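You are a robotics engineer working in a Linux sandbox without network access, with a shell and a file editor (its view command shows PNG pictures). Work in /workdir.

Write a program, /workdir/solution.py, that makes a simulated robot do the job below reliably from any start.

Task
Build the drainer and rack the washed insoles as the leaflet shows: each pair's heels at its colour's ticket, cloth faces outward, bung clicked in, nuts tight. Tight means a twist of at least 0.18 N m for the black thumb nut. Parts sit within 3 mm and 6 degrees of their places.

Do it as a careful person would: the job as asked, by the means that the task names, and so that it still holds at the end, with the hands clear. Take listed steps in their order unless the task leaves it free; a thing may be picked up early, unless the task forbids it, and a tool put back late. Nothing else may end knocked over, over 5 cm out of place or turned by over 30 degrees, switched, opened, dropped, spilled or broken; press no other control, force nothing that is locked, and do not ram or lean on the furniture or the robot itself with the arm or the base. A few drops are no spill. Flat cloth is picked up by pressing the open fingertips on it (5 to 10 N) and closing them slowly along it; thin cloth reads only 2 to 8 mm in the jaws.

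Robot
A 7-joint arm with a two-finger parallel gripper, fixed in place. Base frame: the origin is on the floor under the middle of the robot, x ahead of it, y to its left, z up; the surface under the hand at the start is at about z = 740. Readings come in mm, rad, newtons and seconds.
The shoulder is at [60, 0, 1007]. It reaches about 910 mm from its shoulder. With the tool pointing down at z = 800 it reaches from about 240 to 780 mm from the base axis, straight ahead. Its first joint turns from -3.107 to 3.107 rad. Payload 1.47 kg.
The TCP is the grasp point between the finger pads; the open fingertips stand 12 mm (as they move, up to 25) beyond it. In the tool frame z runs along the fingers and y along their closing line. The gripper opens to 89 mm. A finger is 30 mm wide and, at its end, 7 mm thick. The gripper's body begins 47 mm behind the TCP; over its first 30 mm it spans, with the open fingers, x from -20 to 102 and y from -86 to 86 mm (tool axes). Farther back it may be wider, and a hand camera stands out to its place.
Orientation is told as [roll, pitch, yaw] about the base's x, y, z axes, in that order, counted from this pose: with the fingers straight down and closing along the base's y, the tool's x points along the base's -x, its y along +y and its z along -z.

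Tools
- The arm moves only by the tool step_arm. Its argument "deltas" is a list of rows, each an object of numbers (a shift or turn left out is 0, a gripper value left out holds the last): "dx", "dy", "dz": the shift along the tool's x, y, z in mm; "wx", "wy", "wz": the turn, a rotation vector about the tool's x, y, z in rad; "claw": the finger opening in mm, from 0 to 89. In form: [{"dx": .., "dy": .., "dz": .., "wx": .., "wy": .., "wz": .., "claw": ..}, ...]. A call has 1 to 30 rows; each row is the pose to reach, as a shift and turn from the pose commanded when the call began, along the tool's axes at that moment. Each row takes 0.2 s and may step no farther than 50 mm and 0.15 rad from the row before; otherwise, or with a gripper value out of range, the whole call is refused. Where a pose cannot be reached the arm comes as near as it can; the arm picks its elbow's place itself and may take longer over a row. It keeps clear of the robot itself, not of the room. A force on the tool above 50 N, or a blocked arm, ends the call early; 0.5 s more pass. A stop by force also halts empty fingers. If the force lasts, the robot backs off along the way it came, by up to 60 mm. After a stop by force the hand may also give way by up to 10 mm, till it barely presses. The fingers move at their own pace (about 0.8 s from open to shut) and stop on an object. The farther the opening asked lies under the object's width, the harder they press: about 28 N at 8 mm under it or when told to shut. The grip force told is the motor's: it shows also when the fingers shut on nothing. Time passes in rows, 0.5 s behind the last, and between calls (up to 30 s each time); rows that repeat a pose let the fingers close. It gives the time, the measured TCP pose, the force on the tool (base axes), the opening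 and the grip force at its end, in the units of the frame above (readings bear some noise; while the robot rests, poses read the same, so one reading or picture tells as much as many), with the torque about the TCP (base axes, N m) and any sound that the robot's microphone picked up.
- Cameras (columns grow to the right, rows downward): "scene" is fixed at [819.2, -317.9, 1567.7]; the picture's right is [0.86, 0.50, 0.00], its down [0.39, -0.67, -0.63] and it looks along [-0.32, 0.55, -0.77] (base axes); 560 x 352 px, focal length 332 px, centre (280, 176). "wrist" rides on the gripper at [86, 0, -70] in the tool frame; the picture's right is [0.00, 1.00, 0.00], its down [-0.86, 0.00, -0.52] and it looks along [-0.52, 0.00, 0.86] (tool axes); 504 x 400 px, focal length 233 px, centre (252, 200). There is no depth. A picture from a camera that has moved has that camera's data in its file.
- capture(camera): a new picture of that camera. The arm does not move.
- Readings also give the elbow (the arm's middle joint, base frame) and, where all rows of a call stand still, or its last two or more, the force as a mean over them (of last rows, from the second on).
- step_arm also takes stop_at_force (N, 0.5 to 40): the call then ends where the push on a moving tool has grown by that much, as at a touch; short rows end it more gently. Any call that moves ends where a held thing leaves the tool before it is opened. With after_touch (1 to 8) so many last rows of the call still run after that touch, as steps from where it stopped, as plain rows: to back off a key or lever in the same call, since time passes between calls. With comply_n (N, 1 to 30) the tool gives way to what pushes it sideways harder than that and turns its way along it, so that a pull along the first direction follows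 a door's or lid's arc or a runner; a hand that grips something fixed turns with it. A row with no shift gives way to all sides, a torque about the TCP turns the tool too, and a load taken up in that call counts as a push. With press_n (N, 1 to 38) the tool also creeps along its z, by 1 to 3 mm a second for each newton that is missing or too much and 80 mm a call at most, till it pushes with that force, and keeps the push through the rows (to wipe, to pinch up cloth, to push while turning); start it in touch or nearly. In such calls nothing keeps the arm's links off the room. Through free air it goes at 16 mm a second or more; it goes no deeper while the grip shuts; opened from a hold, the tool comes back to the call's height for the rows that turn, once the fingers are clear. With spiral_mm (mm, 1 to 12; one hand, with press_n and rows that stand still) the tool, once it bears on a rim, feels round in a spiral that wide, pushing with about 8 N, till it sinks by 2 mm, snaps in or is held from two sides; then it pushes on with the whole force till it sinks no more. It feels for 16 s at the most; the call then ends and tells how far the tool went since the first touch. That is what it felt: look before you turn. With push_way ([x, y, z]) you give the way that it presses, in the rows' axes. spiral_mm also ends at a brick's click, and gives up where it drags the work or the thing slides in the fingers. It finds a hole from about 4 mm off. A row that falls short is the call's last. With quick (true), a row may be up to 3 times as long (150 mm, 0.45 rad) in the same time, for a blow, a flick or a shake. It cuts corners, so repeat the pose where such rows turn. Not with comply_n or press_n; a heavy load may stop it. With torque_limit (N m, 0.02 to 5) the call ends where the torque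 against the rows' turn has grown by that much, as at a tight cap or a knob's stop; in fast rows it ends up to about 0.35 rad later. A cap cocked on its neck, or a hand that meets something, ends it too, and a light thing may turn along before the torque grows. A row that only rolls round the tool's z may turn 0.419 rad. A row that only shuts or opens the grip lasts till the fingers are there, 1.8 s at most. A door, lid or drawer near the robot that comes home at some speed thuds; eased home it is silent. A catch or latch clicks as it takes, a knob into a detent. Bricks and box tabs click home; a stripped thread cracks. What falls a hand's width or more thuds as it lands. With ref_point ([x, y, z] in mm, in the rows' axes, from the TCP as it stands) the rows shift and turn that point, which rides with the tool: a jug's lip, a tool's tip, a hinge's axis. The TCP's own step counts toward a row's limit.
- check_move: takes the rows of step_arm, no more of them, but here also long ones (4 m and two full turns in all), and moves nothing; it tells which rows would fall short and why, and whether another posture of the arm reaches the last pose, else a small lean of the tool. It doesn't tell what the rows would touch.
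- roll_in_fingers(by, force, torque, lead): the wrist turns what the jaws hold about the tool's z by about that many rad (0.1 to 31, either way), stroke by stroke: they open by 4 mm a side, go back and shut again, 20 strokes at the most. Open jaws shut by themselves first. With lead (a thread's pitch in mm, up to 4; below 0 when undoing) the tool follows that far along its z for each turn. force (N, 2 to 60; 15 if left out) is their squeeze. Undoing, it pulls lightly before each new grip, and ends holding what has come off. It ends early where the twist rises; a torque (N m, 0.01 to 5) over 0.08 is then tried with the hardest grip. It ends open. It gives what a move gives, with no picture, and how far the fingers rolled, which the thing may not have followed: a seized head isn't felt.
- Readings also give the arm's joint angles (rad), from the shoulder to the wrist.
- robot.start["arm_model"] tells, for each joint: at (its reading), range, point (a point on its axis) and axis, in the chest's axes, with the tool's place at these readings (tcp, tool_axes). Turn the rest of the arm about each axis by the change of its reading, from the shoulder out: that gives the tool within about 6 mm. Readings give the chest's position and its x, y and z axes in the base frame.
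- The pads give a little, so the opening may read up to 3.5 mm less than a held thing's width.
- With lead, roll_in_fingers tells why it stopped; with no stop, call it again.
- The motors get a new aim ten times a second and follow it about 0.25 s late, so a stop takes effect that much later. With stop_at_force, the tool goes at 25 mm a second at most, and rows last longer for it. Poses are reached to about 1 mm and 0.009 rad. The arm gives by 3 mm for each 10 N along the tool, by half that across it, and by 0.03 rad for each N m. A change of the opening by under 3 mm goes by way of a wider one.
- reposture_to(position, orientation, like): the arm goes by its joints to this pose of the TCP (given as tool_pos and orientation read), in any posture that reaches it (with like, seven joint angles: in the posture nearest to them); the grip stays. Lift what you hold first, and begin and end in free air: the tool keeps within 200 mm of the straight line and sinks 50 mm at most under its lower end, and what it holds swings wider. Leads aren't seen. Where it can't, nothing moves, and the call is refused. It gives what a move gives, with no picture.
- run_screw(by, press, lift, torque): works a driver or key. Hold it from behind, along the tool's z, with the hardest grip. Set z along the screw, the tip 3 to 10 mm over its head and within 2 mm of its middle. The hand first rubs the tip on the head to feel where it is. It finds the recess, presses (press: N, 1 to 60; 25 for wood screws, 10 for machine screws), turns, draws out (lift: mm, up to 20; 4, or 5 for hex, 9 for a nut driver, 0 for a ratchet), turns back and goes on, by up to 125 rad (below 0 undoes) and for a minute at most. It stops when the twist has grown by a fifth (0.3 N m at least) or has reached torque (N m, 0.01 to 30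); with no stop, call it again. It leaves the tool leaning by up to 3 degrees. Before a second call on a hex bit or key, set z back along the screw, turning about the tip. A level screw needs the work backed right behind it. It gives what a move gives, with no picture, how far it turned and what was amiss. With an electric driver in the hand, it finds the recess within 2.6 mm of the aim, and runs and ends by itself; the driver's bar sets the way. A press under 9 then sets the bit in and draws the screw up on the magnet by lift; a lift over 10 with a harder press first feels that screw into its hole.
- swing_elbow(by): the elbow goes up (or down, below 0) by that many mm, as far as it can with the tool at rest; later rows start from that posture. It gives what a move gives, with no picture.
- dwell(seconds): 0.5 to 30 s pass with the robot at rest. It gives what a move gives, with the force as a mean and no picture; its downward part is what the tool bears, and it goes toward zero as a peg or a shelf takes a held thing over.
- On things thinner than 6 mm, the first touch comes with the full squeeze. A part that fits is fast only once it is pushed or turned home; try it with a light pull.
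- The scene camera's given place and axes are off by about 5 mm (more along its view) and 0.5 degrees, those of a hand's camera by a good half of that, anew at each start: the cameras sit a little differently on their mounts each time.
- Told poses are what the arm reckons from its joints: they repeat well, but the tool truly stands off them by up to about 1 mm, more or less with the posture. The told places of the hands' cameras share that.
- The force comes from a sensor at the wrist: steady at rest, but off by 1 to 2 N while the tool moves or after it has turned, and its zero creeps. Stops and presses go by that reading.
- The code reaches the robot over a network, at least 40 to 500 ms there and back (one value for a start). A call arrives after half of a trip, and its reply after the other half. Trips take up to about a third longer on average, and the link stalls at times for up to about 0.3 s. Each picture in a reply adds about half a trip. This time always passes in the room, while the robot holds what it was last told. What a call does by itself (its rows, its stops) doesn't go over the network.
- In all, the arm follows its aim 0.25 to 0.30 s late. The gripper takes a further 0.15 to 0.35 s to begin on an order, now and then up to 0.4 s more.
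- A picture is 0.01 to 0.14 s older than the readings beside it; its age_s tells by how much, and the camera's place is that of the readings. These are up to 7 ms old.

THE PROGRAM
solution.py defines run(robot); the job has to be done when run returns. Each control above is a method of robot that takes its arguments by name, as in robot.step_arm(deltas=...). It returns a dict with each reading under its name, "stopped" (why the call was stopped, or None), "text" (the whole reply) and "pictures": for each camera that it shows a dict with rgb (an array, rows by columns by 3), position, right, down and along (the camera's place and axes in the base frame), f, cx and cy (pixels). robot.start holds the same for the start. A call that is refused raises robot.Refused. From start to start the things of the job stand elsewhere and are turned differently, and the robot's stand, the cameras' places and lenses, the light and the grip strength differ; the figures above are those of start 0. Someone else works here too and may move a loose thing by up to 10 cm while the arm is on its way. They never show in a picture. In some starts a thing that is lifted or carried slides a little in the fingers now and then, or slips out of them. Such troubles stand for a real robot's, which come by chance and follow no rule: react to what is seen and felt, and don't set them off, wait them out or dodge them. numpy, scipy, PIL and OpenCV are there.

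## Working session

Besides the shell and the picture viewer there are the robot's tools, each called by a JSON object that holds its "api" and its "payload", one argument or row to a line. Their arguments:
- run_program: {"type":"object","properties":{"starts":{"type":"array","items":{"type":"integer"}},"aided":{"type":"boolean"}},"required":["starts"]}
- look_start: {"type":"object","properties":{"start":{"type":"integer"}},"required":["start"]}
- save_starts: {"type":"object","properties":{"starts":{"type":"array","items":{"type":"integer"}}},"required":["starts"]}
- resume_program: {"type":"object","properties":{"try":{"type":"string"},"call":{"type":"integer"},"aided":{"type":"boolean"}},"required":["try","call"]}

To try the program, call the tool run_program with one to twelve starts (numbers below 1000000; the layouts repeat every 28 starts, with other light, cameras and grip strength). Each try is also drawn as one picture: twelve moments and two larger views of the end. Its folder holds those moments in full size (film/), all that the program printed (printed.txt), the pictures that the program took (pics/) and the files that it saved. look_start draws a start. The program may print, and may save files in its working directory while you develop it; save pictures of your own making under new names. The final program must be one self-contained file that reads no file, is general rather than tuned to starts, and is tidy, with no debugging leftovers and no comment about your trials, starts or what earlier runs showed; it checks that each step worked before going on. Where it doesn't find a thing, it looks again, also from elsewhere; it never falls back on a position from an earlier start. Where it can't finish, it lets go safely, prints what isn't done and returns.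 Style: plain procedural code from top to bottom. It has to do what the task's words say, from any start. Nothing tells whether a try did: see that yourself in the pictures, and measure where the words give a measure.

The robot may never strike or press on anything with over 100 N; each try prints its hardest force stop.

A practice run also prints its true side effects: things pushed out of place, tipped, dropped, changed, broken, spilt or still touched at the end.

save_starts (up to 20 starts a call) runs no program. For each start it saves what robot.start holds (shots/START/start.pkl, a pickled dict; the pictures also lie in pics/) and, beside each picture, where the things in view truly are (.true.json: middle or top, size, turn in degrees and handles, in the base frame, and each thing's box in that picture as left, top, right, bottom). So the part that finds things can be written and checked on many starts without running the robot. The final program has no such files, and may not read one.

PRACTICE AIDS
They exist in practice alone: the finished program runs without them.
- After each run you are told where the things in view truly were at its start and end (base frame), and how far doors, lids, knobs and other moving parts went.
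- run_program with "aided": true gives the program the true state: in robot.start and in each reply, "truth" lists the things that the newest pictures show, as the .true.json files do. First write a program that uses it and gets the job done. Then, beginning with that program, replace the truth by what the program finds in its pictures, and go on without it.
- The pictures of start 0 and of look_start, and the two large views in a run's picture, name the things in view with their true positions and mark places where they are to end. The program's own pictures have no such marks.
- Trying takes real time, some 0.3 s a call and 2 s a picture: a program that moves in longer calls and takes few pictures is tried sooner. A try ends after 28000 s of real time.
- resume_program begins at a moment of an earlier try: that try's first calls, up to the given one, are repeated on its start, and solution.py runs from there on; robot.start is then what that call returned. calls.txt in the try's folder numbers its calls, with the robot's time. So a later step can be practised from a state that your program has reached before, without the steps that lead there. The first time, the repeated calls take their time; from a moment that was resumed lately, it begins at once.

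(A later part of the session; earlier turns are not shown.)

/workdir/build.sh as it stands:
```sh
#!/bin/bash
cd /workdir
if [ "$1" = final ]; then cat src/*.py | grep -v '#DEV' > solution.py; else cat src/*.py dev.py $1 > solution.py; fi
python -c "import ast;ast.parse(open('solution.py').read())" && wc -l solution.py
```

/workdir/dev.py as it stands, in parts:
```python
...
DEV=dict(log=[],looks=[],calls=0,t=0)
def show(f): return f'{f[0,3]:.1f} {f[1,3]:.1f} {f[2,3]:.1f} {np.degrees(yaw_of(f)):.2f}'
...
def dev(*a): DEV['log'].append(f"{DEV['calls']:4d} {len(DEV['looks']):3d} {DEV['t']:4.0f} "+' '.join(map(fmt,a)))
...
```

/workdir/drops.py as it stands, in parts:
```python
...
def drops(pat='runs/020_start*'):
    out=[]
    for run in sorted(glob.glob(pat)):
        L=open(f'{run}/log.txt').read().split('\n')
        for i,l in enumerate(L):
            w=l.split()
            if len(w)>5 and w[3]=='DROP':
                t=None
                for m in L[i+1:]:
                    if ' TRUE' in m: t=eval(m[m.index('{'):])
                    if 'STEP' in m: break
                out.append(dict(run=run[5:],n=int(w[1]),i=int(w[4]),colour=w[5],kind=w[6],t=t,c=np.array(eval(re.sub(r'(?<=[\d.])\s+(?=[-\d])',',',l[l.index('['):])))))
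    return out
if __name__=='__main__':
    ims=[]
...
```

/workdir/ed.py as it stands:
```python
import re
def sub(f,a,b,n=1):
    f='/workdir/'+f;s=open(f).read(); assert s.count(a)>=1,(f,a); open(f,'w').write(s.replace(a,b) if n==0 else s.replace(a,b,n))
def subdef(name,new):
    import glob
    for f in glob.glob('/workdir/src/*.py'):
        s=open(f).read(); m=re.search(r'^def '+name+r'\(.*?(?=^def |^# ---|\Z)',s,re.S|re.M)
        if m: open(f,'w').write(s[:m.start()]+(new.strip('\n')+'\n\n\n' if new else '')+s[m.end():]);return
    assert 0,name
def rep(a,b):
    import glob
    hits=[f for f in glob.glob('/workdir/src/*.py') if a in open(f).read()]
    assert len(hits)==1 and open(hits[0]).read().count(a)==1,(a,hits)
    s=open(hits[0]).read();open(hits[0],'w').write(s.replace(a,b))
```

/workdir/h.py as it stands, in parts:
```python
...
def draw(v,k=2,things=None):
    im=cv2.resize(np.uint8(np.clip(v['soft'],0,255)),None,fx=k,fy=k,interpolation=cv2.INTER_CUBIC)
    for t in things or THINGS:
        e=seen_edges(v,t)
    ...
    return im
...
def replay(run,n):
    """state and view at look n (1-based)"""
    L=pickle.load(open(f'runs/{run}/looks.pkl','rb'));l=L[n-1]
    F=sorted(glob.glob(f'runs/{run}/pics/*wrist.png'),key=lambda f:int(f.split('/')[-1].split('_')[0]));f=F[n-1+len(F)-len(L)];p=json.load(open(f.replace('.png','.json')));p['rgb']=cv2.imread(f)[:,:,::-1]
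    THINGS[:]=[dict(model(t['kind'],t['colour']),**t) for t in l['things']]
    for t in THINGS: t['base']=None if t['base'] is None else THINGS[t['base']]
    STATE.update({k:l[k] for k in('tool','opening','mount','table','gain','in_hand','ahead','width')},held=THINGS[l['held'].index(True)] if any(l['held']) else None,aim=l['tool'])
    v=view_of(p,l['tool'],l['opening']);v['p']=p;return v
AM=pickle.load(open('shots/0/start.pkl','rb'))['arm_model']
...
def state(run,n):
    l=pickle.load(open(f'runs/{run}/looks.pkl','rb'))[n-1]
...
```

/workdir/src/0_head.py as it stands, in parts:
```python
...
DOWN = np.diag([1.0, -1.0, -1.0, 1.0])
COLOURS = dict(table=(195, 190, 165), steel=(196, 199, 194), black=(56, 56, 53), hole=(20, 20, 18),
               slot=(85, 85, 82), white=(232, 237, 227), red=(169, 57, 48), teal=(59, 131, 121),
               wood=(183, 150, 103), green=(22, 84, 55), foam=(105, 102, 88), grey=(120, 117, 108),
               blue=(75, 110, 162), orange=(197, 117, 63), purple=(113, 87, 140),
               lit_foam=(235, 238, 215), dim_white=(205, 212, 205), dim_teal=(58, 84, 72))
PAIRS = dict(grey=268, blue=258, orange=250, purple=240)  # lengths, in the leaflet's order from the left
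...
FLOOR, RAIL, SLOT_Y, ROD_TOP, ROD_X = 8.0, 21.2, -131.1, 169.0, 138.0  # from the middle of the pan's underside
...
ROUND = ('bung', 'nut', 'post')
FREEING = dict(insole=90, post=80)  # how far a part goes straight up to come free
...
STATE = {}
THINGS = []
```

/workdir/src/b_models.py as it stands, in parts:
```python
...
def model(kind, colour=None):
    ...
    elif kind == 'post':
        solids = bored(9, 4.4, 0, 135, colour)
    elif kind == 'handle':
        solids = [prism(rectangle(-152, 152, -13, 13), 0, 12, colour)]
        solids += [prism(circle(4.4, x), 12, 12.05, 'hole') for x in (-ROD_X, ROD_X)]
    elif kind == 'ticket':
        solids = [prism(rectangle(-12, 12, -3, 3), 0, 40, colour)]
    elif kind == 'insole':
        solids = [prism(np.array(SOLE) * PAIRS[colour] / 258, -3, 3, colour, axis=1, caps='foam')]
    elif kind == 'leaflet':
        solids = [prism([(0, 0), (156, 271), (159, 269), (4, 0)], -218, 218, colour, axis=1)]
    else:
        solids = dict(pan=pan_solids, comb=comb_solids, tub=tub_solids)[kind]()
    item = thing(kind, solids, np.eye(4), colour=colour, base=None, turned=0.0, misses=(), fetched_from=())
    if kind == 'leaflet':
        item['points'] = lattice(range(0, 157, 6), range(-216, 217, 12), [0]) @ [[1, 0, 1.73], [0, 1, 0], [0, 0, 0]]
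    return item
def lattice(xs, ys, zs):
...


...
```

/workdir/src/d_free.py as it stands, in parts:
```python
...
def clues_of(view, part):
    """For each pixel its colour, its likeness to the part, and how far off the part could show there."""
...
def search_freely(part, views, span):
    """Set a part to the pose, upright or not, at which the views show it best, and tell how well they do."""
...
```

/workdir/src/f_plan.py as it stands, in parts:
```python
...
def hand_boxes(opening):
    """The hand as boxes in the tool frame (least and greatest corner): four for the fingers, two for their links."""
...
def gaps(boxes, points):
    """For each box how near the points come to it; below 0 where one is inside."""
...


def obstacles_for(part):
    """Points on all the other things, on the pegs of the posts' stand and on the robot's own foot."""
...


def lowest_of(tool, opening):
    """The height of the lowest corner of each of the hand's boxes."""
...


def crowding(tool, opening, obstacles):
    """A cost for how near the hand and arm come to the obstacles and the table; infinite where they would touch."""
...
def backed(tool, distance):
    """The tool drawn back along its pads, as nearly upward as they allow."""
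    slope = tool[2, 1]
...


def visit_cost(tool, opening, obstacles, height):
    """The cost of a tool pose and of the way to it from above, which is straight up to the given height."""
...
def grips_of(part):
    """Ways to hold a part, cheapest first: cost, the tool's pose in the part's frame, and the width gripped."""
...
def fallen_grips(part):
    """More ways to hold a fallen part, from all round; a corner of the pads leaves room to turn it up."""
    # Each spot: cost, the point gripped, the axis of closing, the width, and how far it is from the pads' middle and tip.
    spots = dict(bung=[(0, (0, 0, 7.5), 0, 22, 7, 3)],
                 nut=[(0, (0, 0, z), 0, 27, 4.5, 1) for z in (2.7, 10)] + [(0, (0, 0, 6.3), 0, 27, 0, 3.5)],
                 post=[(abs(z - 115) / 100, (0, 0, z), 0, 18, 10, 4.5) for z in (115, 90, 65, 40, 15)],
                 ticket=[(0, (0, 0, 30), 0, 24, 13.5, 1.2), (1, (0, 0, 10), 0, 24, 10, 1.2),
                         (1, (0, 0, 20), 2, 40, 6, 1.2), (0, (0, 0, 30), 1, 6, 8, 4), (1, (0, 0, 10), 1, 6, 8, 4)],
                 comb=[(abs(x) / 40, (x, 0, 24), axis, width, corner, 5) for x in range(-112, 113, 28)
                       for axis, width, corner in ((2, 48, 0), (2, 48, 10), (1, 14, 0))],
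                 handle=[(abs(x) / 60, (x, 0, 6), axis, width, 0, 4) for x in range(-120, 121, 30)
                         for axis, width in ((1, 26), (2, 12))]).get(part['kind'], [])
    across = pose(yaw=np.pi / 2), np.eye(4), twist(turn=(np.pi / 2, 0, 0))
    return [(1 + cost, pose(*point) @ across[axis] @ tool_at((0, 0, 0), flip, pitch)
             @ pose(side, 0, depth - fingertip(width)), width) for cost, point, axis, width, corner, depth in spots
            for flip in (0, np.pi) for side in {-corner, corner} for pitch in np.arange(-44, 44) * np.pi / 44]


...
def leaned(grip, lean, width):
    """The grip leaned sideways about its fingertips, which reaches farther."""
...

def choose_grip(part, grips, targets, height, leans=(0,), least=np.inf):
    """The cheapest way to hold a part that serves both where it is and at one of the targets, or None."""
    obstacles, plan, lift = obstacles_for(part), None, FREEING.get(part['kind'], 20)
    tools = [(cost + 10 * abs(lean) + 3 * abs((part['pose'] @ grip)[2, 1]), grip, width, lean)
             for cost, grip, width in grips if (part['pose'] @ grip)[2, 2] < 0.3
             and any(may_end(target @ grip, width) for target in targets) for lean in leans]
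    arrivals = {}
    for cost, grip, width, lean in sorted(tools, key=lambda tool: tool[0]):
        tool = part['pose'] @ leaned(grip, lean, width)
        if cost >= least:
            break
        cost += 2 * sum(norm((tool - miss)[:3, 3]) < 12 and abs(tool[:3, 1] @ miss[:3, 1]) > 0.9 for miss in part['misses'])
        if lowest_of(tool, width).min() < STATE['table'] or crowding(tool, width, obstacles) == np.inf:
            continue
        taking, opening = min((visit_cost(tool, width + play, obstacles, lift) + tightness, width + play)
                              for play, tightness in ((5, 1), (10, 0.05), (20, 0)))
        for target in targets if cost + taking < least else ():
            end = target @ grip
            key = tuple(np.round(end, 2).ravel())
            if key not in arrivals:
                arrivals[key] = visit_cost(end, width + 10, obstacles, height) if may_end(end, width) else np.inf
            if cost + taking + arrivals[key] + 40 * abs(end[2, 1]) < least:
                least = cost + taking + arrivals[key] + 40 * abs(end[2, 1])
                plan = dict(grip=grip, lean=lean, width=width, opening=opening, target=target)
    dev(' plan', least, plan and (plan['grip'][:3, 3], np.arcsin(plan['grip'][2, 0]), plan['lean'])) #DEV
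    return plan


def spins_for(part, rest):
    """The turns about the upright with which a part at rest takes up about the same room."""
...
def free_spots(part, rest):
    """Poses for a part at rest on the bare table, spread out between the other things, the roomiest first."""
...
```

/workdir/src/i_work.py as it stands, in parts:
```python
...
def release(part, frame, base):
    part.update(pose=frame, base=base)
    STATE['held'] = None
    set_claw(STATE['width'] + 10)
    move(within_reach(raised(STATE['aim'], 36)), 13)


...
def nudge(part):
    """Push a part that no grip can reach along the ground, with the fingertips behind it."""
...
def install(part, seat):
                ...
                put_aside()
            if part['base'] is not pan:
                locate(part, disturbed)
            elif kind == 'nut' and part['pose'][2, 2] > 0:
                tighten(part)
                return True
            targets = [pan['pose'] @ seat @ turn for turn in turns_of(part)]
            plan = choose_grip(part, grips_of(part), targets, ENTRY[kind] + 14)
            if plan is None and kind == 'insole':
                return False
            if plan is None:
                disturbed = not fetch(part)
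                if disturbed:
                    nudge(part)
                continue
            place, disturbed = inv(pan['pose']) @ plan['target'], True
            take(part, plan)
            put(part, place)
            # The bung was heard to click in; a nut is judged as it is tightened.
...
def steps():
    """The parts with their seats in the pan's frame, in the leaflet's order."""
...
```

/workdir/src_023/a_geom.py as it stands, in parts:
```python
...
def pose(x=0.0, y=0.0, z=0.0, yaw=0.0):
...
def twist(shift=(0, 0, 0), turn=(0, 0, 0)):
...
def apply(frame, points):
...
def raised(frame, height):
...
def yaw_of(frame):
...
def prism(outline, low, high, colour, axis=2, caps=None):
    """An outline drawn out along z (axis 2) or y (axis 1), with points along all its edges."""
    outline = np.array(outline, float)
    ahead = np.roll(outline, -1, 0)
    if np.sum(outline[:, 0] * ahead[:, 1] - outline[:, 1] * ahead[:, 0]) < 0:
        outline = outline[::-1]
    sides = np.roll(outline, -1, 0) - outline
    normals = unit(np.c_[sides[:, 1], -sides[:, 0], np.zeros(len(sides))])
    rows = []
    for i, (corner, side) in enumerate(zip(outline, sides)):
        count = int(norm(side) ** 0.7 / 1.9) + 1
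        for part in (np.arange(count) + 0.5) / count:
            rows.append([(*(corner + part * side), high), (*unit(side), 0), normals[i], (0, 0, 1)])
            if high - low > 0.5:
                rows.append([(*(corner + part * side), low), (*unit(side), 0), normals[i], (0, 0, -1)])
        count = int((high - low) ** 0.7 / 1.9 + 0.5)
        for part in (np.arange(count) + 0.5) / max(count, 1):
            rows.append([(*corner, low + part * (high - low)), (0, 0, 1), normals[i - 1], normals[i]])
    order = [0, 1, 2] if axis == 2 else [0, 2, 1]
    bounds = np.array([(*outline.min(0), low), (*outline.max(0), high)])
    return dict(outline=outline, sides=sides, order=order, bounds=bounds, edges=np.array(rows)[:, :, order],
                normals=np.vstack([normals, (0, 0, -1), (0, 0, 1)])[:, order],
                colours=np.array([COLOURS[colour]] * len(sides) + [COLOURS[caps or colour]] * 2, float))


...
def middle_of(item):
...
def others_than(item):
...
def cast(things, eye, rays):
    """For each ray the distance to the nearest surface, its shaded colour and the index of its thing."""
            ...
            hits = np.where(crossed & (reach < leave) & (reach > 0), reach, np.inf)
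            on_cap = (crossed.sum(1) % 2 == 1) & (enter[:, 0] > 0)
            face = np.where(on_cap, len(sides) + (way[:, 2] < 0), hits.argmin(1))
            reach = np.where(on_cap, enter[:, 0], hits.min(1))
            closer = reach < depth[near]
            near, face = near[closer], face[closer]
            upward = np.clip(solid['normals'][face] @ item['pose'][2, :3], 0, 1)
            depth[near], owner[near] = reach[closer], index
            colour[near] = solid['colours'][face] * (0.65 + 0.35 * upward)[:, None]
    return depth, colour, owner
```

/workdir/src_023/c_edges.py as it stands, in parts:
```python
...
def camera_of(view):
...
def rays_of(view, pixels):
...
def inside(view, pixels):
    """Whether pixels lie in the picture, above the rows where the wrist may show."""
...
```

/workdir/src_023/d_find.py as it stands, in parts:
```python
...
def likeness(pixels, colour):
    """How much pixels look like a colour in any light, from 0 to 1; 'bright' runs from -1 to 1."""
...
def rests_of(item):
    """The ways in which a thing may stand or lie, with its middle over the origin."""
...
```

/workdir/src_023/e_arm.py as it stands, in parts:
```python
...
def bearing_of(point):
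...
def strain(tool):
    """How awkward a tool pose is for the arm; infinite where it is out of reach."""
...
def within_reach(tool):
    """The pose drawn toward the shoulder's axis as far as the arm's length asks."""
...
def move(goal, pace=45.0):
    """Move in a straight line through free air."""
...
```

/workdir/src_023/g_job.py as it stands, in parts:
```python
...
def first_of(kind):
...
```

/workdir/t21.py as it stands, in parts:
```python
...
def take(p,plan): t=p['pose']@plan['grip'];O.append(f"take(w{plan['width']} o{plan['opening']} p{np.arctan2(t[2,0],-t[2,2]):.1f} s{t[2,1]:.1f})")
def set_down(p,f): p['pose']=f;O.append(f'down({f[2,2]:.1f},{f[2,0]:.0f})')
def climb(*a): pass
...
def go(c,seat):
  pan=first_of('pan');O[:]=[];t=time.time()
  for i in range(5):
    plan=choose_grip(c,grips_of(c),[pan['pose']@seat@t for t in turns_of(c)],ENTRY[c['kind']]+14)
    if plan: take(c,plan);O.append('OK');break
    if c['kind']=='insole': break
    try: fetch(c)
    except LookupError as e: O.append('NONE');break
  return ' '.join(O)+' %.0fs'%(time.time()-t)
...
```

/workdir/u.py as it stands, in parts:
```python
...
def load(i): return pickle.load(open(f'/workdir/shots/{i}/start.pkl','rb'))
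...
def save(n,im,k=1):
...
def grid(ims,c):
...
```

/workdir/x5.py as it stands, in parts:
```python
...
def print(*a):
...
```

View /workdir/v/a.png

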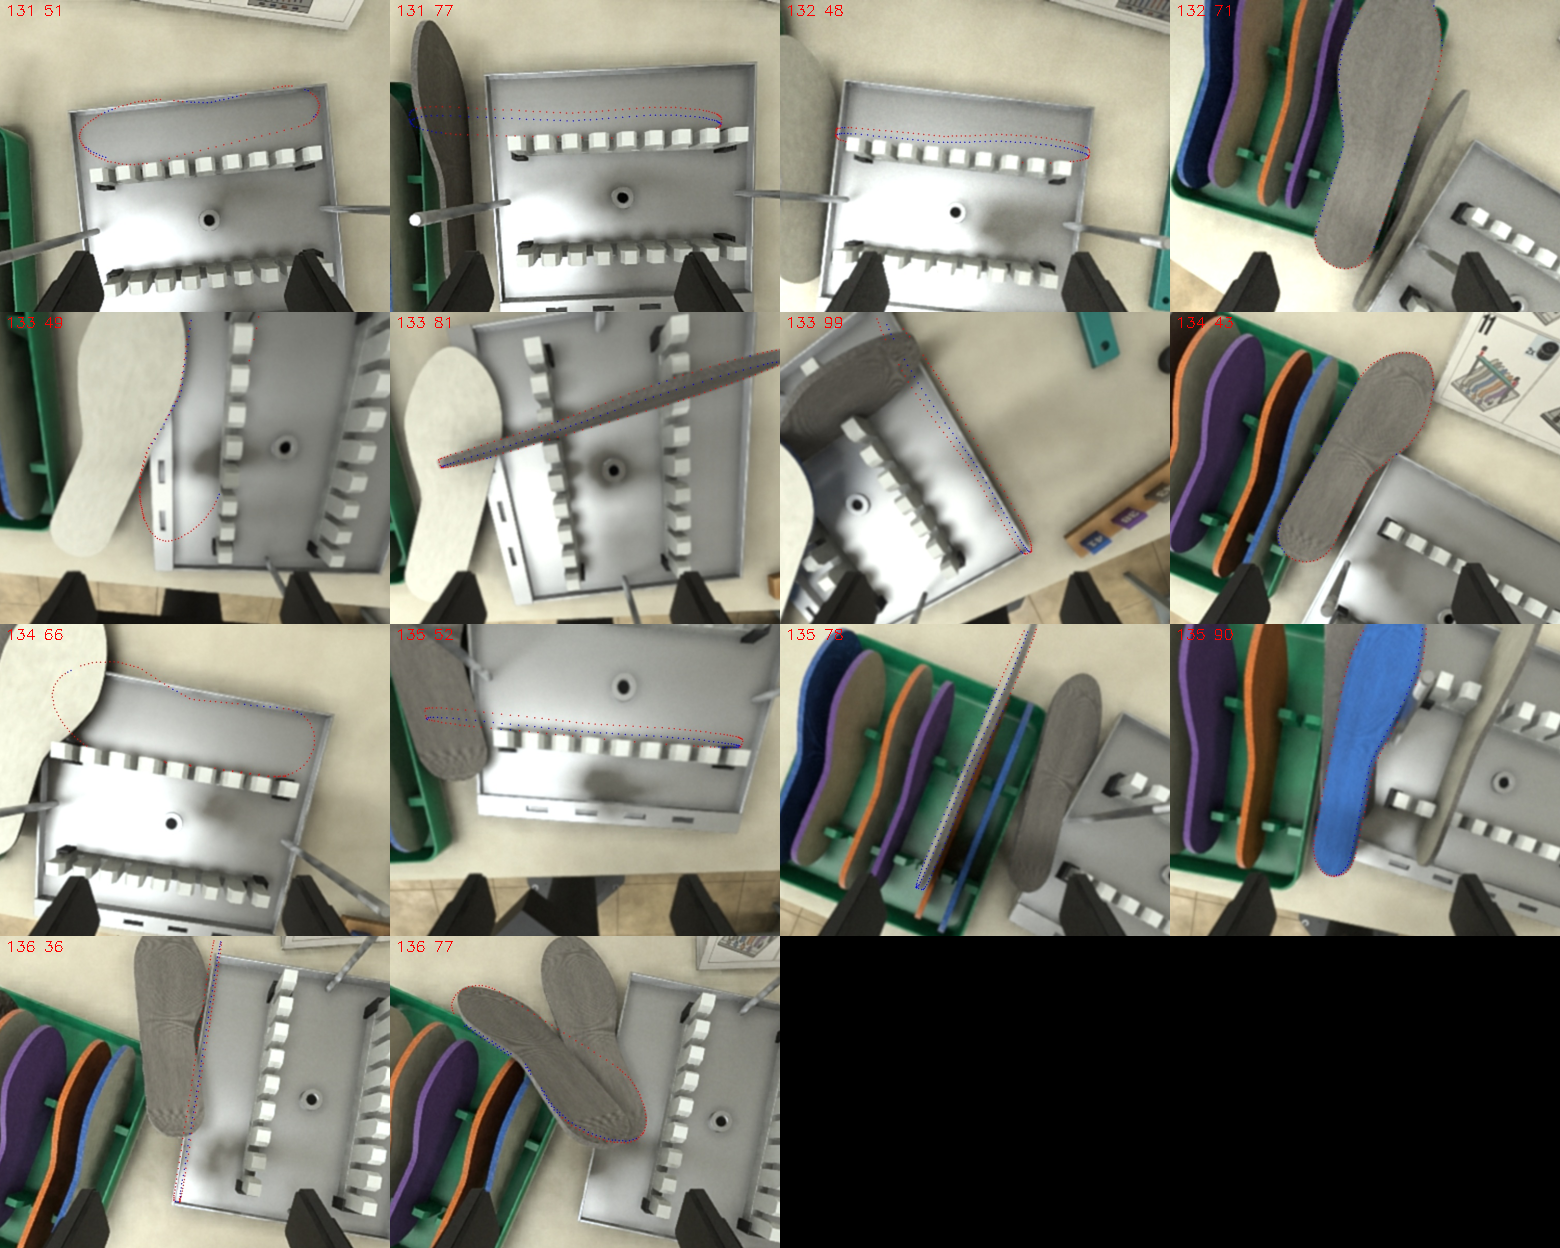

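```bash
cd /workdir && export OMP_NUM_THREADS=1; cat drops.py; cat > t31.py <<'E'
exec(open('h.py').read())
C=[]
for d in sorted(glob.glob('runs/024*')):
    for l in open(d+'/log.txt'):
        if ' STEP' in l: col=l.split()[4];ns=int(l.split()[1]);p0=np.array(l.split()[6:9],float)
        if ' DROP' in l: C.append((d[5:],int(l.split()[1]),col,ns,p0))
def case(k):
    run,n,col,ns,p0=C[k];state(run,ns+1)
    i=min([i for i,t in enumerate(THINGS) if t['kind']=='insole'],key=lambda i:norm(THINGS[i]['pose'][:3,3]-p0))
    V=[replay(run,n+j) for j in (3,2,1)][::-1];L=pickle.load(open(f'runs/{run}/looks.pkl','rb'));STATE.update(spread=L[n]['spread'],arm=AM)
    T=[]
    for l in L[n:n+3]:
        tr=l['truth'];T+=[t for t in (tr if isinstance(tr,list) else sum(tr.values(),[])) if col+' insole' in t['name']]
    twin=[t for j,t in enumerate(THINGS) if j!=i and t['kind']=='insole' and t['colour']==col][0]
    return V,THINGS[i],T
if __name__=='__main__':
  ims=[]
  for k in (1,2,4,6,7,8):
    V,part,T=case(k);v=V[0];c=clues_of(v,part)
    ims+=[cv2.resize(np.uint8(np.clip(v['soft'],0,255)),None,fx=.75,fy=.75),cv2.resize(np.uint8(np.dstack([c[...,3]]*3)*255),None,fx=.75,fy=.75)]
  save('a',grid(ims,4))
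E
python t31.py
```

```text
exec(open('h.py').read())
def drops(pat='runs/020_start*'):
    out=[]
    for run in sorted(glob.glob(pat)):
        L=open(f'{run}/log.txt').read().split('\n')
        for i,l in enumerate(L):
            w=l.split()
            if len(w)>5 and w[3]=='DROP':
                t=None
                for m in L[i+1:]:
                    if ' TRUE' in m: t=eval(m[m.index('{'):])
                    if 'STEP' in m: break
                out.append(dict(run=run[5:],n=int(w[1]),i=int(w[4]),colour=w[5],kind=w[6],t=t,c=np.array(eval(re.sub(r'(?<=[\d.])\s+(?=[-\d])',',',l[l.index('['):])))))
    return out
if __name__=='__main__':
    ims=[]
    for k,d in enumerate(drops()):
        t=d['t'];print(k,d['run'][9:],d['colour'],d['kind'],int(d['c'][2]-740),t and (np.int32(t['centre']-d['c'])[:2],t['centre'][2]-740,t['tilt']))
        v=replay(d['run'],d['n']+1);c=project(v,t['centre'] if t else (*d['c'][:2],760));r=60 if t and d['kind'] in('ticket','nut','bung') else 150
        im=cv2.resize(cv2.getRectSubPix(np.ascontiguousarray(v['p']['rgb']),(2*r,2*r),tuple(map(float,c))),(250,250),interpolation=cv2.INTER_CUBIC);cv2.putText(im,f"{k} {d['colour']} {d['kind']}",(3,13),0,.5,(255,0,0),1);ims.append(im)
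    save('a',grid(ims[:24],6));save('b',grid(ims[24:],6))
```

View /workdir/v/a.png

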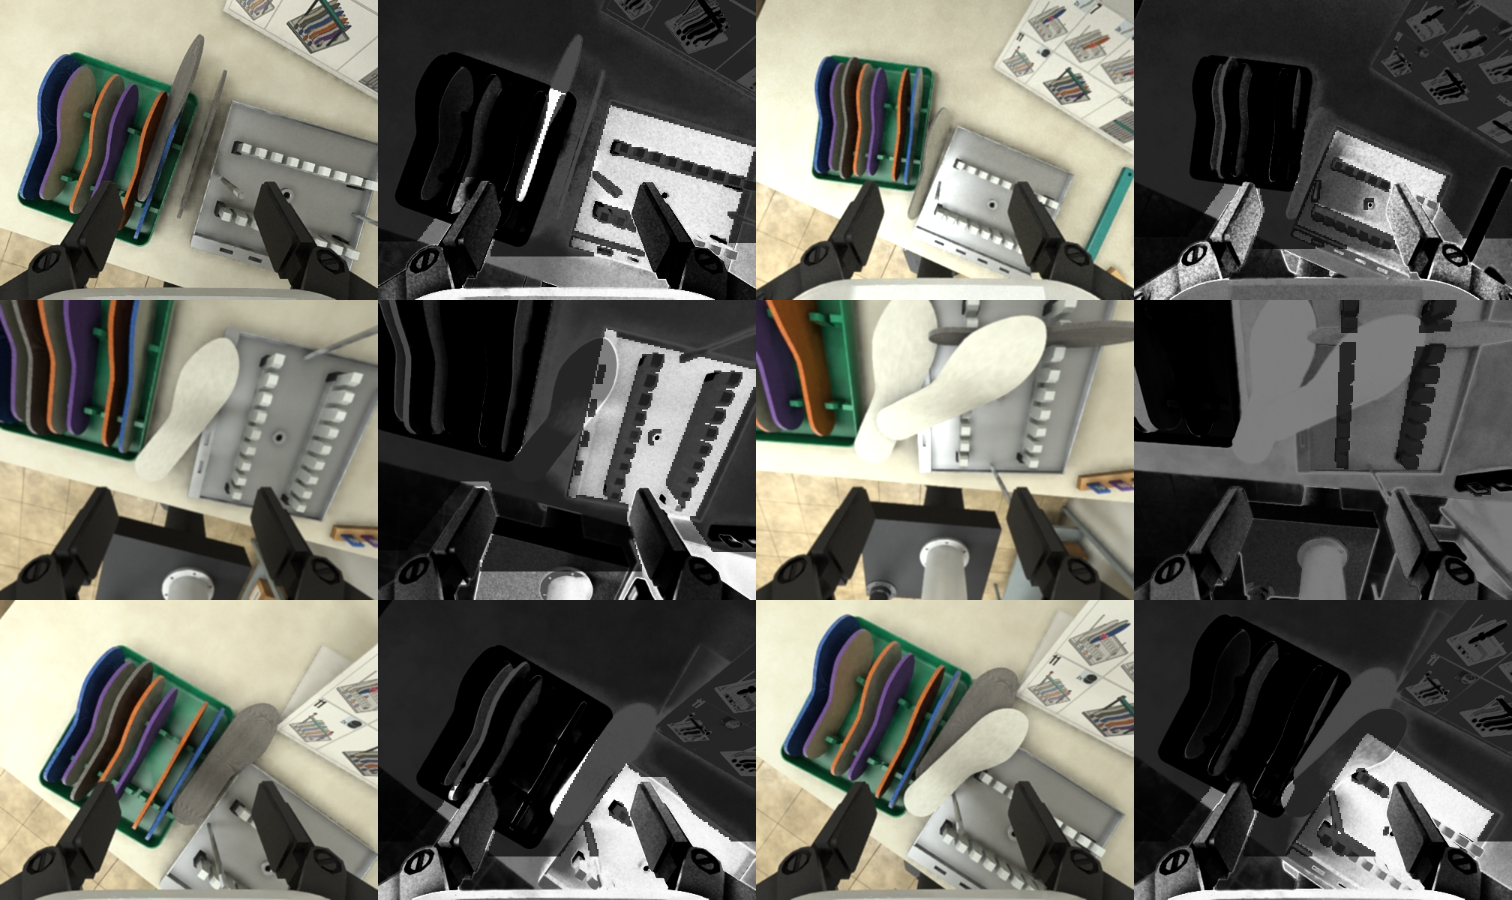

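```bash
cd /workdir && export OMP_NUM_THREADS=1; cat > t32.py <<'E'
__name__='x';exec(open('t31.py').read())
P={1:[('grey',190,70)],2:[('foam',176,140)],4:[('foam',200,90),('foam',160,150)],6:[('foam',240,60),('foam',150,50)],7:[('grey',245,140),('grey',200,200)],8:[('foam',235,140),('grey',225,90)]}
def f(c):
    l=np.log(c+12);x=np.c_[l[:,0]-l[:,2],l[:,1]-(l[:,0]+l[:,2])/2,l.mean(1)]
    q=np.percentile(x,(10,50,90),0);return 'u %.2f %.2f %.2f w %.3f %.3f %.3f L %d %d %d'%(*q[:,0],*q[:,1],*np.exp(q[:,2])-12)
for k in P:
    V,part,T=case(k);v=V[0];r,c=np.indices((260,504))[:,::3,::3];px=np.c_[c.ravel(),r.ravel()];S=others_than(part)
    _,kn,o=cast(S+[v['hand']],camera_of(v)[:3,3],rays_of(v,px));col=v['soft'][px[:,1],px[:,0]]
    print(k,'table',f(col[o==-1]),'| pan',f(col[o==0]))
    for n,x,y in P[k]:
        x,y=int(x/.75),int(y/.75);print('  ',n,f(v['soft'][y-5:y+6,x-5:x+6].reshape(-1,3)))
E
python t32.py
```

```text
1 table u 0.12 0.15 0.17 w 0.046 0.053 0.060 L 106 191 227 | pan u 0.03 0.05 0.07 w 0.022 0.030 0.038 L 98 121 134
   grey u 0.09 0.10 0.11 w 0.022 0.029 0.038 L 96 108 113
2 table u 0.10 0.15 0.16 w 0.046 0.053 0.061 L 174 203 253 | pan u -0.01 0.03 0.06 w 0.014 0.024 0.036 L 135 158 255
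   foam u 0.13 0.15 0.16 w 0.049 0.056 0.066 L 140 143 146
4 table u 0.09 0.14 0.17 w 0.045 0.052 0.058 L 142 180 224 | pan u 0.01 0.04 0.08 w 0.018 0.026 0.038 L 104 128 172
   foam u 0.09 0.10 0.10 w 0.045 0.047 0.049 L 195 200 206
   foam u 0.09 0.09 0.09 w 0.044 0.046 0.048 L 212 215 217
6 table u 0.08 0.13 0.22 w 0.042 0.052 0.058 L 164 217 261 | pan u 0.00 0.04 0.10 w 0.018 0.027 0.047 L 122 166 242
   foam u 0.09 0.09 0.10 w 0.043 0.045 0.048 L 237 242 245
   foam u 0.09 0.09 0.09 w 0.042 0.045 0.048 L 232 235 240
7 table u 0.10 0.15 0.17 w 0.036 0.055 0.060 L 155 215 251 | pan u 0.04 0.07 0.12 w 0.023 0.029 0.043 L 80 119 133
   grey u 0.11 0.11 0.12 w 0.024 0.028 0.032 L 99 102 105
   grey u 0.10 0.11 0.11 w 0.024 0.029 0.034 L 106 110 112
8 table u 0.10 0.15 0.17 w 0.049 0.054 0.060 L 174 203 236 | pan u 0.05 0.07 0.11 w 0.025 0.035 0.050 L 102 129 193
   foam u 0.11 0.11 0.11 w 0.044 0.047 0.051 L 189 192 197
   grey u 0.10 0.11 0.11 w 0.023 0.028 0.033 L 105 109 113
```

```bash
cd /workdir && export OMP_NUM_THREADS=1; cat > e1.py <<'E'
from ed import *
subdef('clues_of','''
def likeness_to(pixels, item):
    shades = dict(comb=['dim_white'], handle=['dim_teal'], insole=['foam', 'lit_foam']).get(item['kind'], [])
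    return np.max([likeness(pixels, colour) for colour in [item['colour'], *shades]], 0)


def clues_of(view, part):
    """For each pixel its colour, how far it is like the part and unlike what is known there, and how far off that is."""
    rows, columns = np.indices(view['soft'].shape[:2])[:, ::2, ::2]
    pixels, scene = np.c_[columns.ravel(), rows.ravel()], others_than(part)
    depth, _, owner = cast(scene + [view['hand']], camera_of(view)[:3, 3], rays_of(view, pixels))
    depth, owner = (cv2.resize(np.float32(a).reshape(rows.shape), view['soft'].shape[1::-1], interpolation=cv2.INTER_NEAREST)
                    for a in (depth * inside(view, pixels), owner))
    tints, doubt = np.log(cv2.GaussianBlur(view['soft'], (0, 0), 1) + 12), np.zeros_like(depth)
    tints -= tints.mean(2, keepdims=True)
    for index in np.unique(owner[owner < len(scene)]).astype(int):
        area, kind = cv2.dilate(np.uint8(owner == index), None, iterations=2) > 0, scene[index]['kind']
        if index < 0 or kind == 'pan':
            # Only a slight tint tells grey cloth and foam from the table and the steel.
            usual = np.exp(-(norm(tints[area] - np.median(tints[area], 0), axis=1) / 0.03) ** 4) * (part['colour'] in PAIRS)
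        else:
            usual = 1 if kind == 'leaflet' else likeness_to(view['soft'][area], scene[index])
        doubt[area] = np.maximum(doubt[area], usual)
    return np.dstack([np.log(view['soft'] + 30), likeness_to(view['soft'], part) * (1 - 0.75 * doubt), depth])
''')
E
python e1.py; python t31.py
```

```text
(no output)
```

View /workdir/v/a.png

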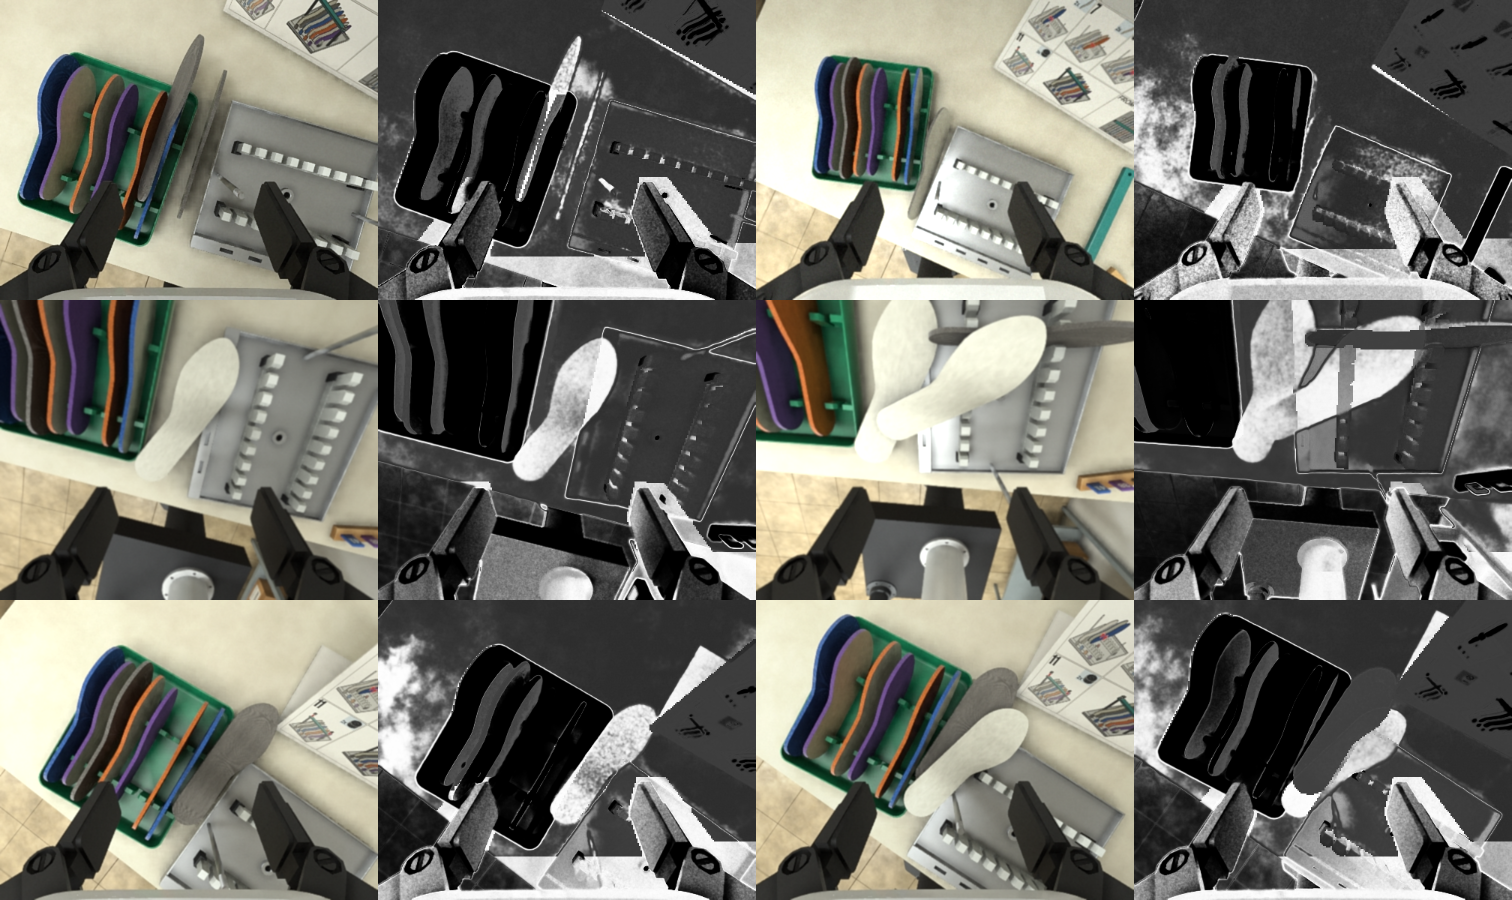

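```bash
cd /workdir && export OMP_NUM_THREADS=1; cat > t33.py <<'E'
__name__='x';exec(open('t31.py').read())
res={};ims=[]
for k in range(len(C)):
    V,part,T=case(k)
    for j in res:
        if C[j][0]==C[k][0] and THINGS[res[j][0]]['base'] is None: THINGS[res[j][0]]['pose']=res[j][1]
    s=search_freely(part,V,140+86);t=min(T,key=lambda t:norm(middle_of(part)-t['centre']))
    print(k,C[k][0][-3:],np.array(STATE['tried'][0][3:]),np.round(middle_of(part)-t['centre']),int(np.degrees(np.arccos(min(part['pose'][2,2],1)))),t['tilt'],flush=True)
    res[k]=([i for i,t in enumerate(THINGS) if t is part][0],part['pose'])
    ims.append(cv2.resize(draw(V[0],2,[part])[:600,130:880],(312,250),interpolation=cv2.INTER_AREA))
save('a',grid(ims,5));pickle.dump(res,open('v/ins.pkl','wb'))
E
python t33.py
```

```text
0 131 [0.81 0.43 1.11] [ 0. -0.  0.] 6 7
1 131 [0.64 0.41 0.97] [ 0. -0.  0.] 0 0
2 132 [0.27 0.31 0.48] [ 5. -3.  6.] 41 23
3 132 [0.62 0.55 1.01] [0. 1. 1.] 93 94
4 133 [0.1  0.45 0.42] [ 6. -2. -4.] 87 83
5 133 [0.42 0.47 0.74] [0. 3. 9.] 16 8
6 133 [0.1  0.32 0.32] [-12. -18.   3.] 82 80
7 134 [0.48 0.49 0.83] [ 1. -1.  0.] 105 106
8 134 [0.16 0.42 0.46] [ 1. -1. -0.] 93 97
9 135 [0.6  0.46 0.92] [0. 1. 1.] 119 120
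10 135 [0.63 0.41 0.92] [-0.  0. -0.] 12 12
11 135 [0.53 0.62 0.97] [ 0.  1. -1.] 47 46
12 136 [0.58 0.48 0.92] [1. 0. 0.] 107 108
13 136 [0.25 0.34 0.49] [ 36. -13. -22.] 133 57
```

```bash
cd /workdir && export OMP_NUM_THREADS=1; cat > e1.py <<'E'
from ed import *
rep("""                colours=np.array([COLOURS[colour]] * len(sides) + [COLOURS[caps or colour]] * 2, float))""",
"""                colours=np.array([COLOURS[colour]] * len(sides) + [COLOURS[caps or colour]] * 2, float),
                shades=np.array([0.35] * len(sides) + [0.55 if caps else 0.35] * 2))""")
rep("""solid['colours'][face] * (0.65 + 0.35 * upward)[:, None]""","""solid['colours'][face] * (1 - solid['shades'][face] * (1 - upward))[:, None]""")
rep("caps='foam')","caps='sole')")
rep("lit_foam=(235, 238, 215),","sole=(151, 147, 127), lit_foam=(235, 238, 215),")
E
python e1.py; python t33.py
```

```text
0 131 [0.81 0.43 1.11] [ 0. -0.  0.] 6 7
1 131 [0.64 0.41 0.97] [ 0. -0.  0.] 0 0
2 132 [0.27 0.32 0.49] [ 5. -3.  6.] 41 23
3 132 [0.67 0.56 1.06] [0. 1. 0.] 92 94
4 133 [0.55 0.67 1.02] [ 1. -0. -1.] 85 83
5 133 [0.53 0.48 0.9 ] [ 1.  0. -2.] 7 8
6 133 [0.47 0.41 0.76] [ 0. -0.  1.] 81 80
7 134 [0.61 0.51 0.97] [ 1. -1. -0.] 105 106
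8 134 [0.69 0.46 1.01] [ 1. -1. -0.] 95 97
9 135 [0.58 0.47 0.9 ] [0. 1. 0.] 119 120
10 135 [0.63 0.41 0.91] [-0.  0. -0.] 12 12
11 135 [0.53 0.62 0.97] [ 0.  1. -1.] 47 46
12 136 [0.62 0.48 0.95] [1. 1. 0.] 107 108
13 136 [0.57 0.31 0.79] [0. 1. 1.] 105 106
```

```bash
cd /workdir && export OMP_NUM_THREADS=1; cat > e1.py <<'E'
from ed import *
subdef('fetch','''
def slot_spots(insole, slope):
    """Poses for an insole with its toe end in a free slot of a comb and its heel raised by the slope."""
    pan, spots = first_of('pan'), []
    racked = [(inv(pan['pose']) @ item['pose'])[0, 3] for item in THINGS if item['kind'] == 'insole' and item['base'] is pan]
    for x, side in lattice([x for x in range(-98, 99, 28) if all(abs(x - other) > 14 for other in racked)], (1, -1), [0])[:, :2]:
        spot = pose(x, 60 * side, FLOOR + 14, side * np.pi / 2) @ twist(turn=(0, slope, 0)) @ pose(7 * side - 65)
        spots.append(pan['pose'] @ raised(spot, FLOOR - apply(spot, insole['points'])[:, 2].min()))
    return spots


def resting_places(part):
    """Lists of poses at which a part may be set down on the way to its seat, the most upright first."""
    rests = rests_of(part)
    if part['kind'] == 'insole':
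        flat = twist((0, 0, 3), (np.pi / 2 * np.sign(part['pose'][2, 1]), 0, 0)) @ pose(z=-40)
        return [slot_spots(part, 0.6), slot_spots(part, 0.8), free_spots(part, flat)]
    if part['kind'] == 'comb':
        # A comb on its side is stood on end, where its faces can be gripped.
        rests[1:1] = [twist((0, 0, 119), (0, np.pi / 2, 0)) @ pose(0, 0, -24, flip) for flip in (0, np.pi)]
    if part['kind'] == 'handle':
        # A handle on its edge is tilted till it will fall flat.
        rests[1:] = [twist((0, 0, 13 * np.sin(1)), (1, 0, 0))]
    return [free_spots(part, rest) for rest in rests]


def fetch(part):
    """Bring a part that no grip can take straight to its seat to a better place; tell whether there was a way."""
    if part['kind'] in ROUND and part['pose'][2, 2] < -0.99:
        part['pose'] = pose(*part['pose'][:3, 3], bearing_of(part['pose'][:3, 3]) + np.pi / 2) @ DOWN
    part['fetched_from'] += (part['pose'],)
    leans = sorted(0.07 * np.arange(-5, 6), key=abs)[:11 if part['kind'] == 'comb' else 7]
    grips = grips_of(part) + (fallen_grips(part) if part['pose'][2, 2] < 0.98 else [])
    for dearest, spots in itertools.product((5, np.inf), resting_places(part)):
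        spots = [spot for spot in spots
                 if all(norm((spot - old)[2, :3]) > 0.3 or norm((spot - old)[:2, 3]) > 50 for old in part['fetched_from'])]
        plan = choose_grip(part, grips, spots, 25, leans, dearest)
        if plan:
            dev(' FETCH', show(plan['target']), plan['target'][2, 2], (plan['target'] @ plan['grip'])[:3, 2]) #DEV
            take(part, plan)
            set_down(part, plan['target'])
            return True
    return False
''')
rep("""    spots = dict(bung=[(0, (0, 0, 7.5), 0, 22, 7, 3)],
""","""    heel = 58 * PAIRS.get(part['colour'], 0) / 258
    spots = dict(bung=[(0, (0, 0, 7.5), 0, 22, 7, 3)],
                 insole=[(0, (-1.72 * heel, 0, heel / 2), 1, 6, 0, -4)]
                 + [(-x / 100, (x, 0, heel / 2), 2, heel, corner, 2) for x in (-25, -55, -85) for corner in (0, 11)],
""")
subdef('may_end','''
def may_end(part, tool, width):
    """Whether a part might be set down with the tool so: not leaning too far, and above the table."""
    return (abs(tool[2, 1]) < (0.9 if part['kind'] == 'insole' else 0.6) and tool[2, 2] < 0.3
            and lowest_of(tool, width).min() > STATE['table'] + 0.5)
''')
subdef('choose_grip','''
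def choose_grip(part, grips, targets, height, leans=(0,), least=np.inf):
    """The cheapest way to hold a part that serves both where it is and at one of the targets, or None."""
    obstacles, plan, lift, arrivals = obstacles_for(part), None, FREEING.get(part['kind'], 20), {}
    tools = [(cost + 10 * abs(lean) + 3 * abs((part['pose'] @ grip)[2, 1]), grip, width, lean)
             for cost, grip, width in grips if (part['pose'] @ grip)[2, 2] < 0.3
             and any(may_end(part, target @ grip, width) for target in targets)
             and gaps(hand_boxes(width)[6:], apply(inv(grip), part['points'])).min() > 3 for lean in leans]
    for cost, grip, width, lean in sorted(tools, key=lambda tool: tool[0]):
        tool = part['pose'] @ leaned(grip, lean, width)
        if cost >= least:
            break
        if lowest_of(tool, width).min() < STATE['table'] or crowding(tool, width, obstacles) == np.inf:
            continue
        taking, opening = min((visit_cost(tool, width + play, obstacles, lift) + tightness, width + play)
                              for play, tightness in ((5, 1), (10, 0.05), (20, 0)))
        cost += taking + sum(2 for miss in part['misses']
                             if norm((tool - miss)[:3, 3]) < 12 and abs(tool[:3, 1] @ miss[:3, 1]) > 0.9)
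        for target in targets if cost < least else ():
            end = target @ grip
            key = tuple(np.round(end, 2).ravel())
            if key not in arrivals:
                arrivals[key] = visit_cost(end, width + 10, obstacles, height) if may_end(part, end, width) else np.inf
                arrivals[key] += min(40 * abs(end[2, 1]), 1.5 if part['kind'] == 'insole' else 40)
            if cost + arrivals[key] < least:
                least, plan = cost + arrivals[key], dict(grip=grip, lean=lean, width=width, opening=opening, target=target)
    dev(' plan', least, plan and (plan['grip'][:3, 3], np.arcsin(plan['grip'][2, 0]), plan['lean'])) #DEV
    return plan
''')
rep("""    move(within_reach(raised(STATE['aim'], 36)), 13)""","""    move(within_reach(backed(STATE['aim'], 36)), 13)""")
rep("""            if plan is None and kind == 'insole':
                return False
""","")
E
python e1.py; python - <<'E'
s=open('/workdir/t21.py').read()
s=s.replace("    if c['kind']=='insole': break\n","").replace("try: fetch(c)","try: fetch(c) or nudge(c)")
s=s.replace("def set_down(p,f): p['pose']=f;","def set_down(p,f): p['pose']=f if p['kind']!='insole' or f[2,2]<.1 else pose(*apply(f,(55,0,0))[:2],762,yaw_of(f))@pose(-55);")
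open('/workdir/t21.py','w').write(s)
E
cat > t34.py <<'E'
__name__='x';exec(open('t31.py').read());a=sys.argv[1];sys.argv=sys.argv[:1];exec(open('t21.py').read())
R=pickle.load(open('v/ins.pkl','rb'))
for k,done in eval(a):
    state(C[k][0],C[k][1]+1);part=THINGS[R[k][0]];pan=first_of('pan');S=steps()
    I=[p for p,_ in S[7:15] if p is not part]
    for p,seat in S[:7]: p.update(pose=pan['pose']@seat,base=pan)
    for p in I:
        if p['base'] is None: THINGS[:]=[t for t in THINGS if t is not p]
    done=max(done,sum(p['base'] is pan for p in I))
    for p,(_,seat) in list(zip(I,S[7:]))[:done]: p.update(pose=pan['pose']@seat,base=pan)
    part['pose']=R[k][1]
    print(k,done,'%.0f'%np.degrees(np.arccos(min(part['pose'][2,2],1))),go(part,S[7+done][1]),flush=True)
E
(timeout 500 python t34.py "[(k,0) for k in range(14)]" > v/a.txt 2>&1 & timeout 500 python t34.py "[(k,6) for k in (4,7,9,12)]" > v/b.txt 2>&1; wait; cat v/a.txt v/b.txt)
```

```text
0 0 7 take(w6 o26 p0.0 s-0.1) OK 1s
1 0 0 take(w6 o26 p-0.0 s0.0) OK 1s
2 0 42 take(w6 o11 p0.7 s0.7) OK 1s
3 0 93 take(w60.248062015503876 o80.24806201550388 p1.0 s0.1) down(0.8,-1) take(w6 o26 p0.0 s0.0) OK 120s
4 0 85 take(w60.248062015503876 o70.24806201550388 p-0.4 s0.1) down(0.7,-1) take(w6 o26 p0.0 s0.0) OK 95s
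5 0 8 take(w6 o26 p0.1 s0.0) OK 1s
6 1 82 take(w58.0 o78.0 p1.0 s-0.1) down(0.8,-1) take(w6 o16 p0.0 s0.0) OK 83s
7 0 105 take(w60.248062015503876 o65.24806201550388 p-0.1 s-0.3) down(0.7,-1) take(w6 o26 p0.1 s0.0) OK 33s
8 0 96 NONE 25s
9 0 120 NONE 37s
10 0 13 take(w6 o26 p-0.1 s-0.2) OK 0s
11 1 47 take(w6 o16 p0.4 s-0.7) down(0.8,-1) take(w6 o26 p0.0 s0.0) OK 6s
4 6 85 take(w60.248062015503876 o70.24806201550388 p1.0 s-0.1) down(0.8,-1) take(w6 o16 p0.0 s0.0) OK 49s
7 6 105 take(w60.248062015503876 o70.24806201550388 p-0.0 s-0.3) down(0.7,-1) take(w6 o26 p-0.1 s0.0) down(0.8,-1) take(w6 o16 p-0.3 s0.0) down(0.8,-1) take(w6 o16 p-0.3 s0.0) down(0.8,-1) take(w6 o16 p-0.3 s0.0) down(0.8,-1) 88s
9 6 120 NONE 40s
12 6 107 NONE 44s
```

```bash
cd /workdir && export OMP_NUM_THREADS=1; sed 's/^    print(k,done.*/    diag(part)/' t34.py > t35.py; cat > /tmp/d.py <<'E'
def diag(part):
    ob=obstacles_for(part);ok=[];why={}
    for c,g,w in fallen_grips(part):
        t=part['pose']@g
        if t[2,2]>0.3 or gaps(hand_boxes(w)[6:],apply(inv(g),part['points'])).min()<3: continue
        p=np.arctan2(g[0,2],abs(g[1,2])) if w>7 else np.arctan2(g[2,2],g[0,2])
        if visit_cost(t,w+5,ob,90)<np.inf: ok.append((int(w),int(apply(g,(0,0,20))[0]/10)*10,round(p,1)))
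        elif abs(p)<0.1 and w>7 and strain(t)<9:
            why[int(apply(g,(0,0,20))[0]/20)*20]=[(o['kind'],int(np.argmin(G)),round(G.min())) for o in others_than(part) for G in [gaps(hand_boxes(w+5),apply(inv(t)@o['pose'],o['points']))] if G.min()<2]+[round(lowest_of(t,w+5).min()-740)]
    print(k,len(ok),[(w,min(o[2] for o in ok if o[0]==w),max(o[2] for o in ok if o[0]==w)) for w in set(o[0] for o in ok)],why)
E
cat /tmp/d.py t35.py > /tmp/t35.py; python /tmp/t35.py "[(8,0),(9,0),(12,0),(13,0)]" | sed 's/np.float64//g'
```

```text
8 3 [(60, (-0.4), (-0.3))] {-20: [('pan', 7, -11), 36], 0: [('comb', 1, 0), 33], -40: [('pan', 7, -9), 36], -60: [('pan', 6, -28), 38], -80: [('pan', 6, -27), ('insole', 0, 0), 42]}
9 0 [] {-20: [('pan', 6, -26), 15], 0: [('pan', 7, -11), ('comb', 5, -8), 13], -40: [('pan', 6, -34), 14], -60: [('pan', 6, -25), 16], -80: [('pan', 8, -13), ('comb', 5, -7), 19]}
12 104 [(60, (-0.2), (0.9))] {-20: [('insole', 0, -4), 26], 0: [24], -40: [('insole', 0, -4), 26], -60: [34], -80: [36]}
13 104 [(60, (-0.1), (0.8))] {-20: [22], -60: [26], -40: [23]}
```

```bash
cd /workdir && export OMP_NUM_THREADS=1; cat > e1.py <<'E'
from ed import *
rep("""        if cost >= least:
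            break""","""        if cost > 0.75 * least:
            break""")
rep("""min(40 * abs(end[2, 1]), 1.5 if part['kind'] == 'insole' else 40)""","""40 * abs(end[2, 1]) * (part['kind'] != 'insole' or target[2, 2] > 0.9)""")
E
python e1.py; sed -i 's/^MODES=.*/MODES=[dict(drop=range(7,15),skip=(0,),end=15)]/' x5.py; ./build.sh x5.py
```

```text
1913 solution.py
```

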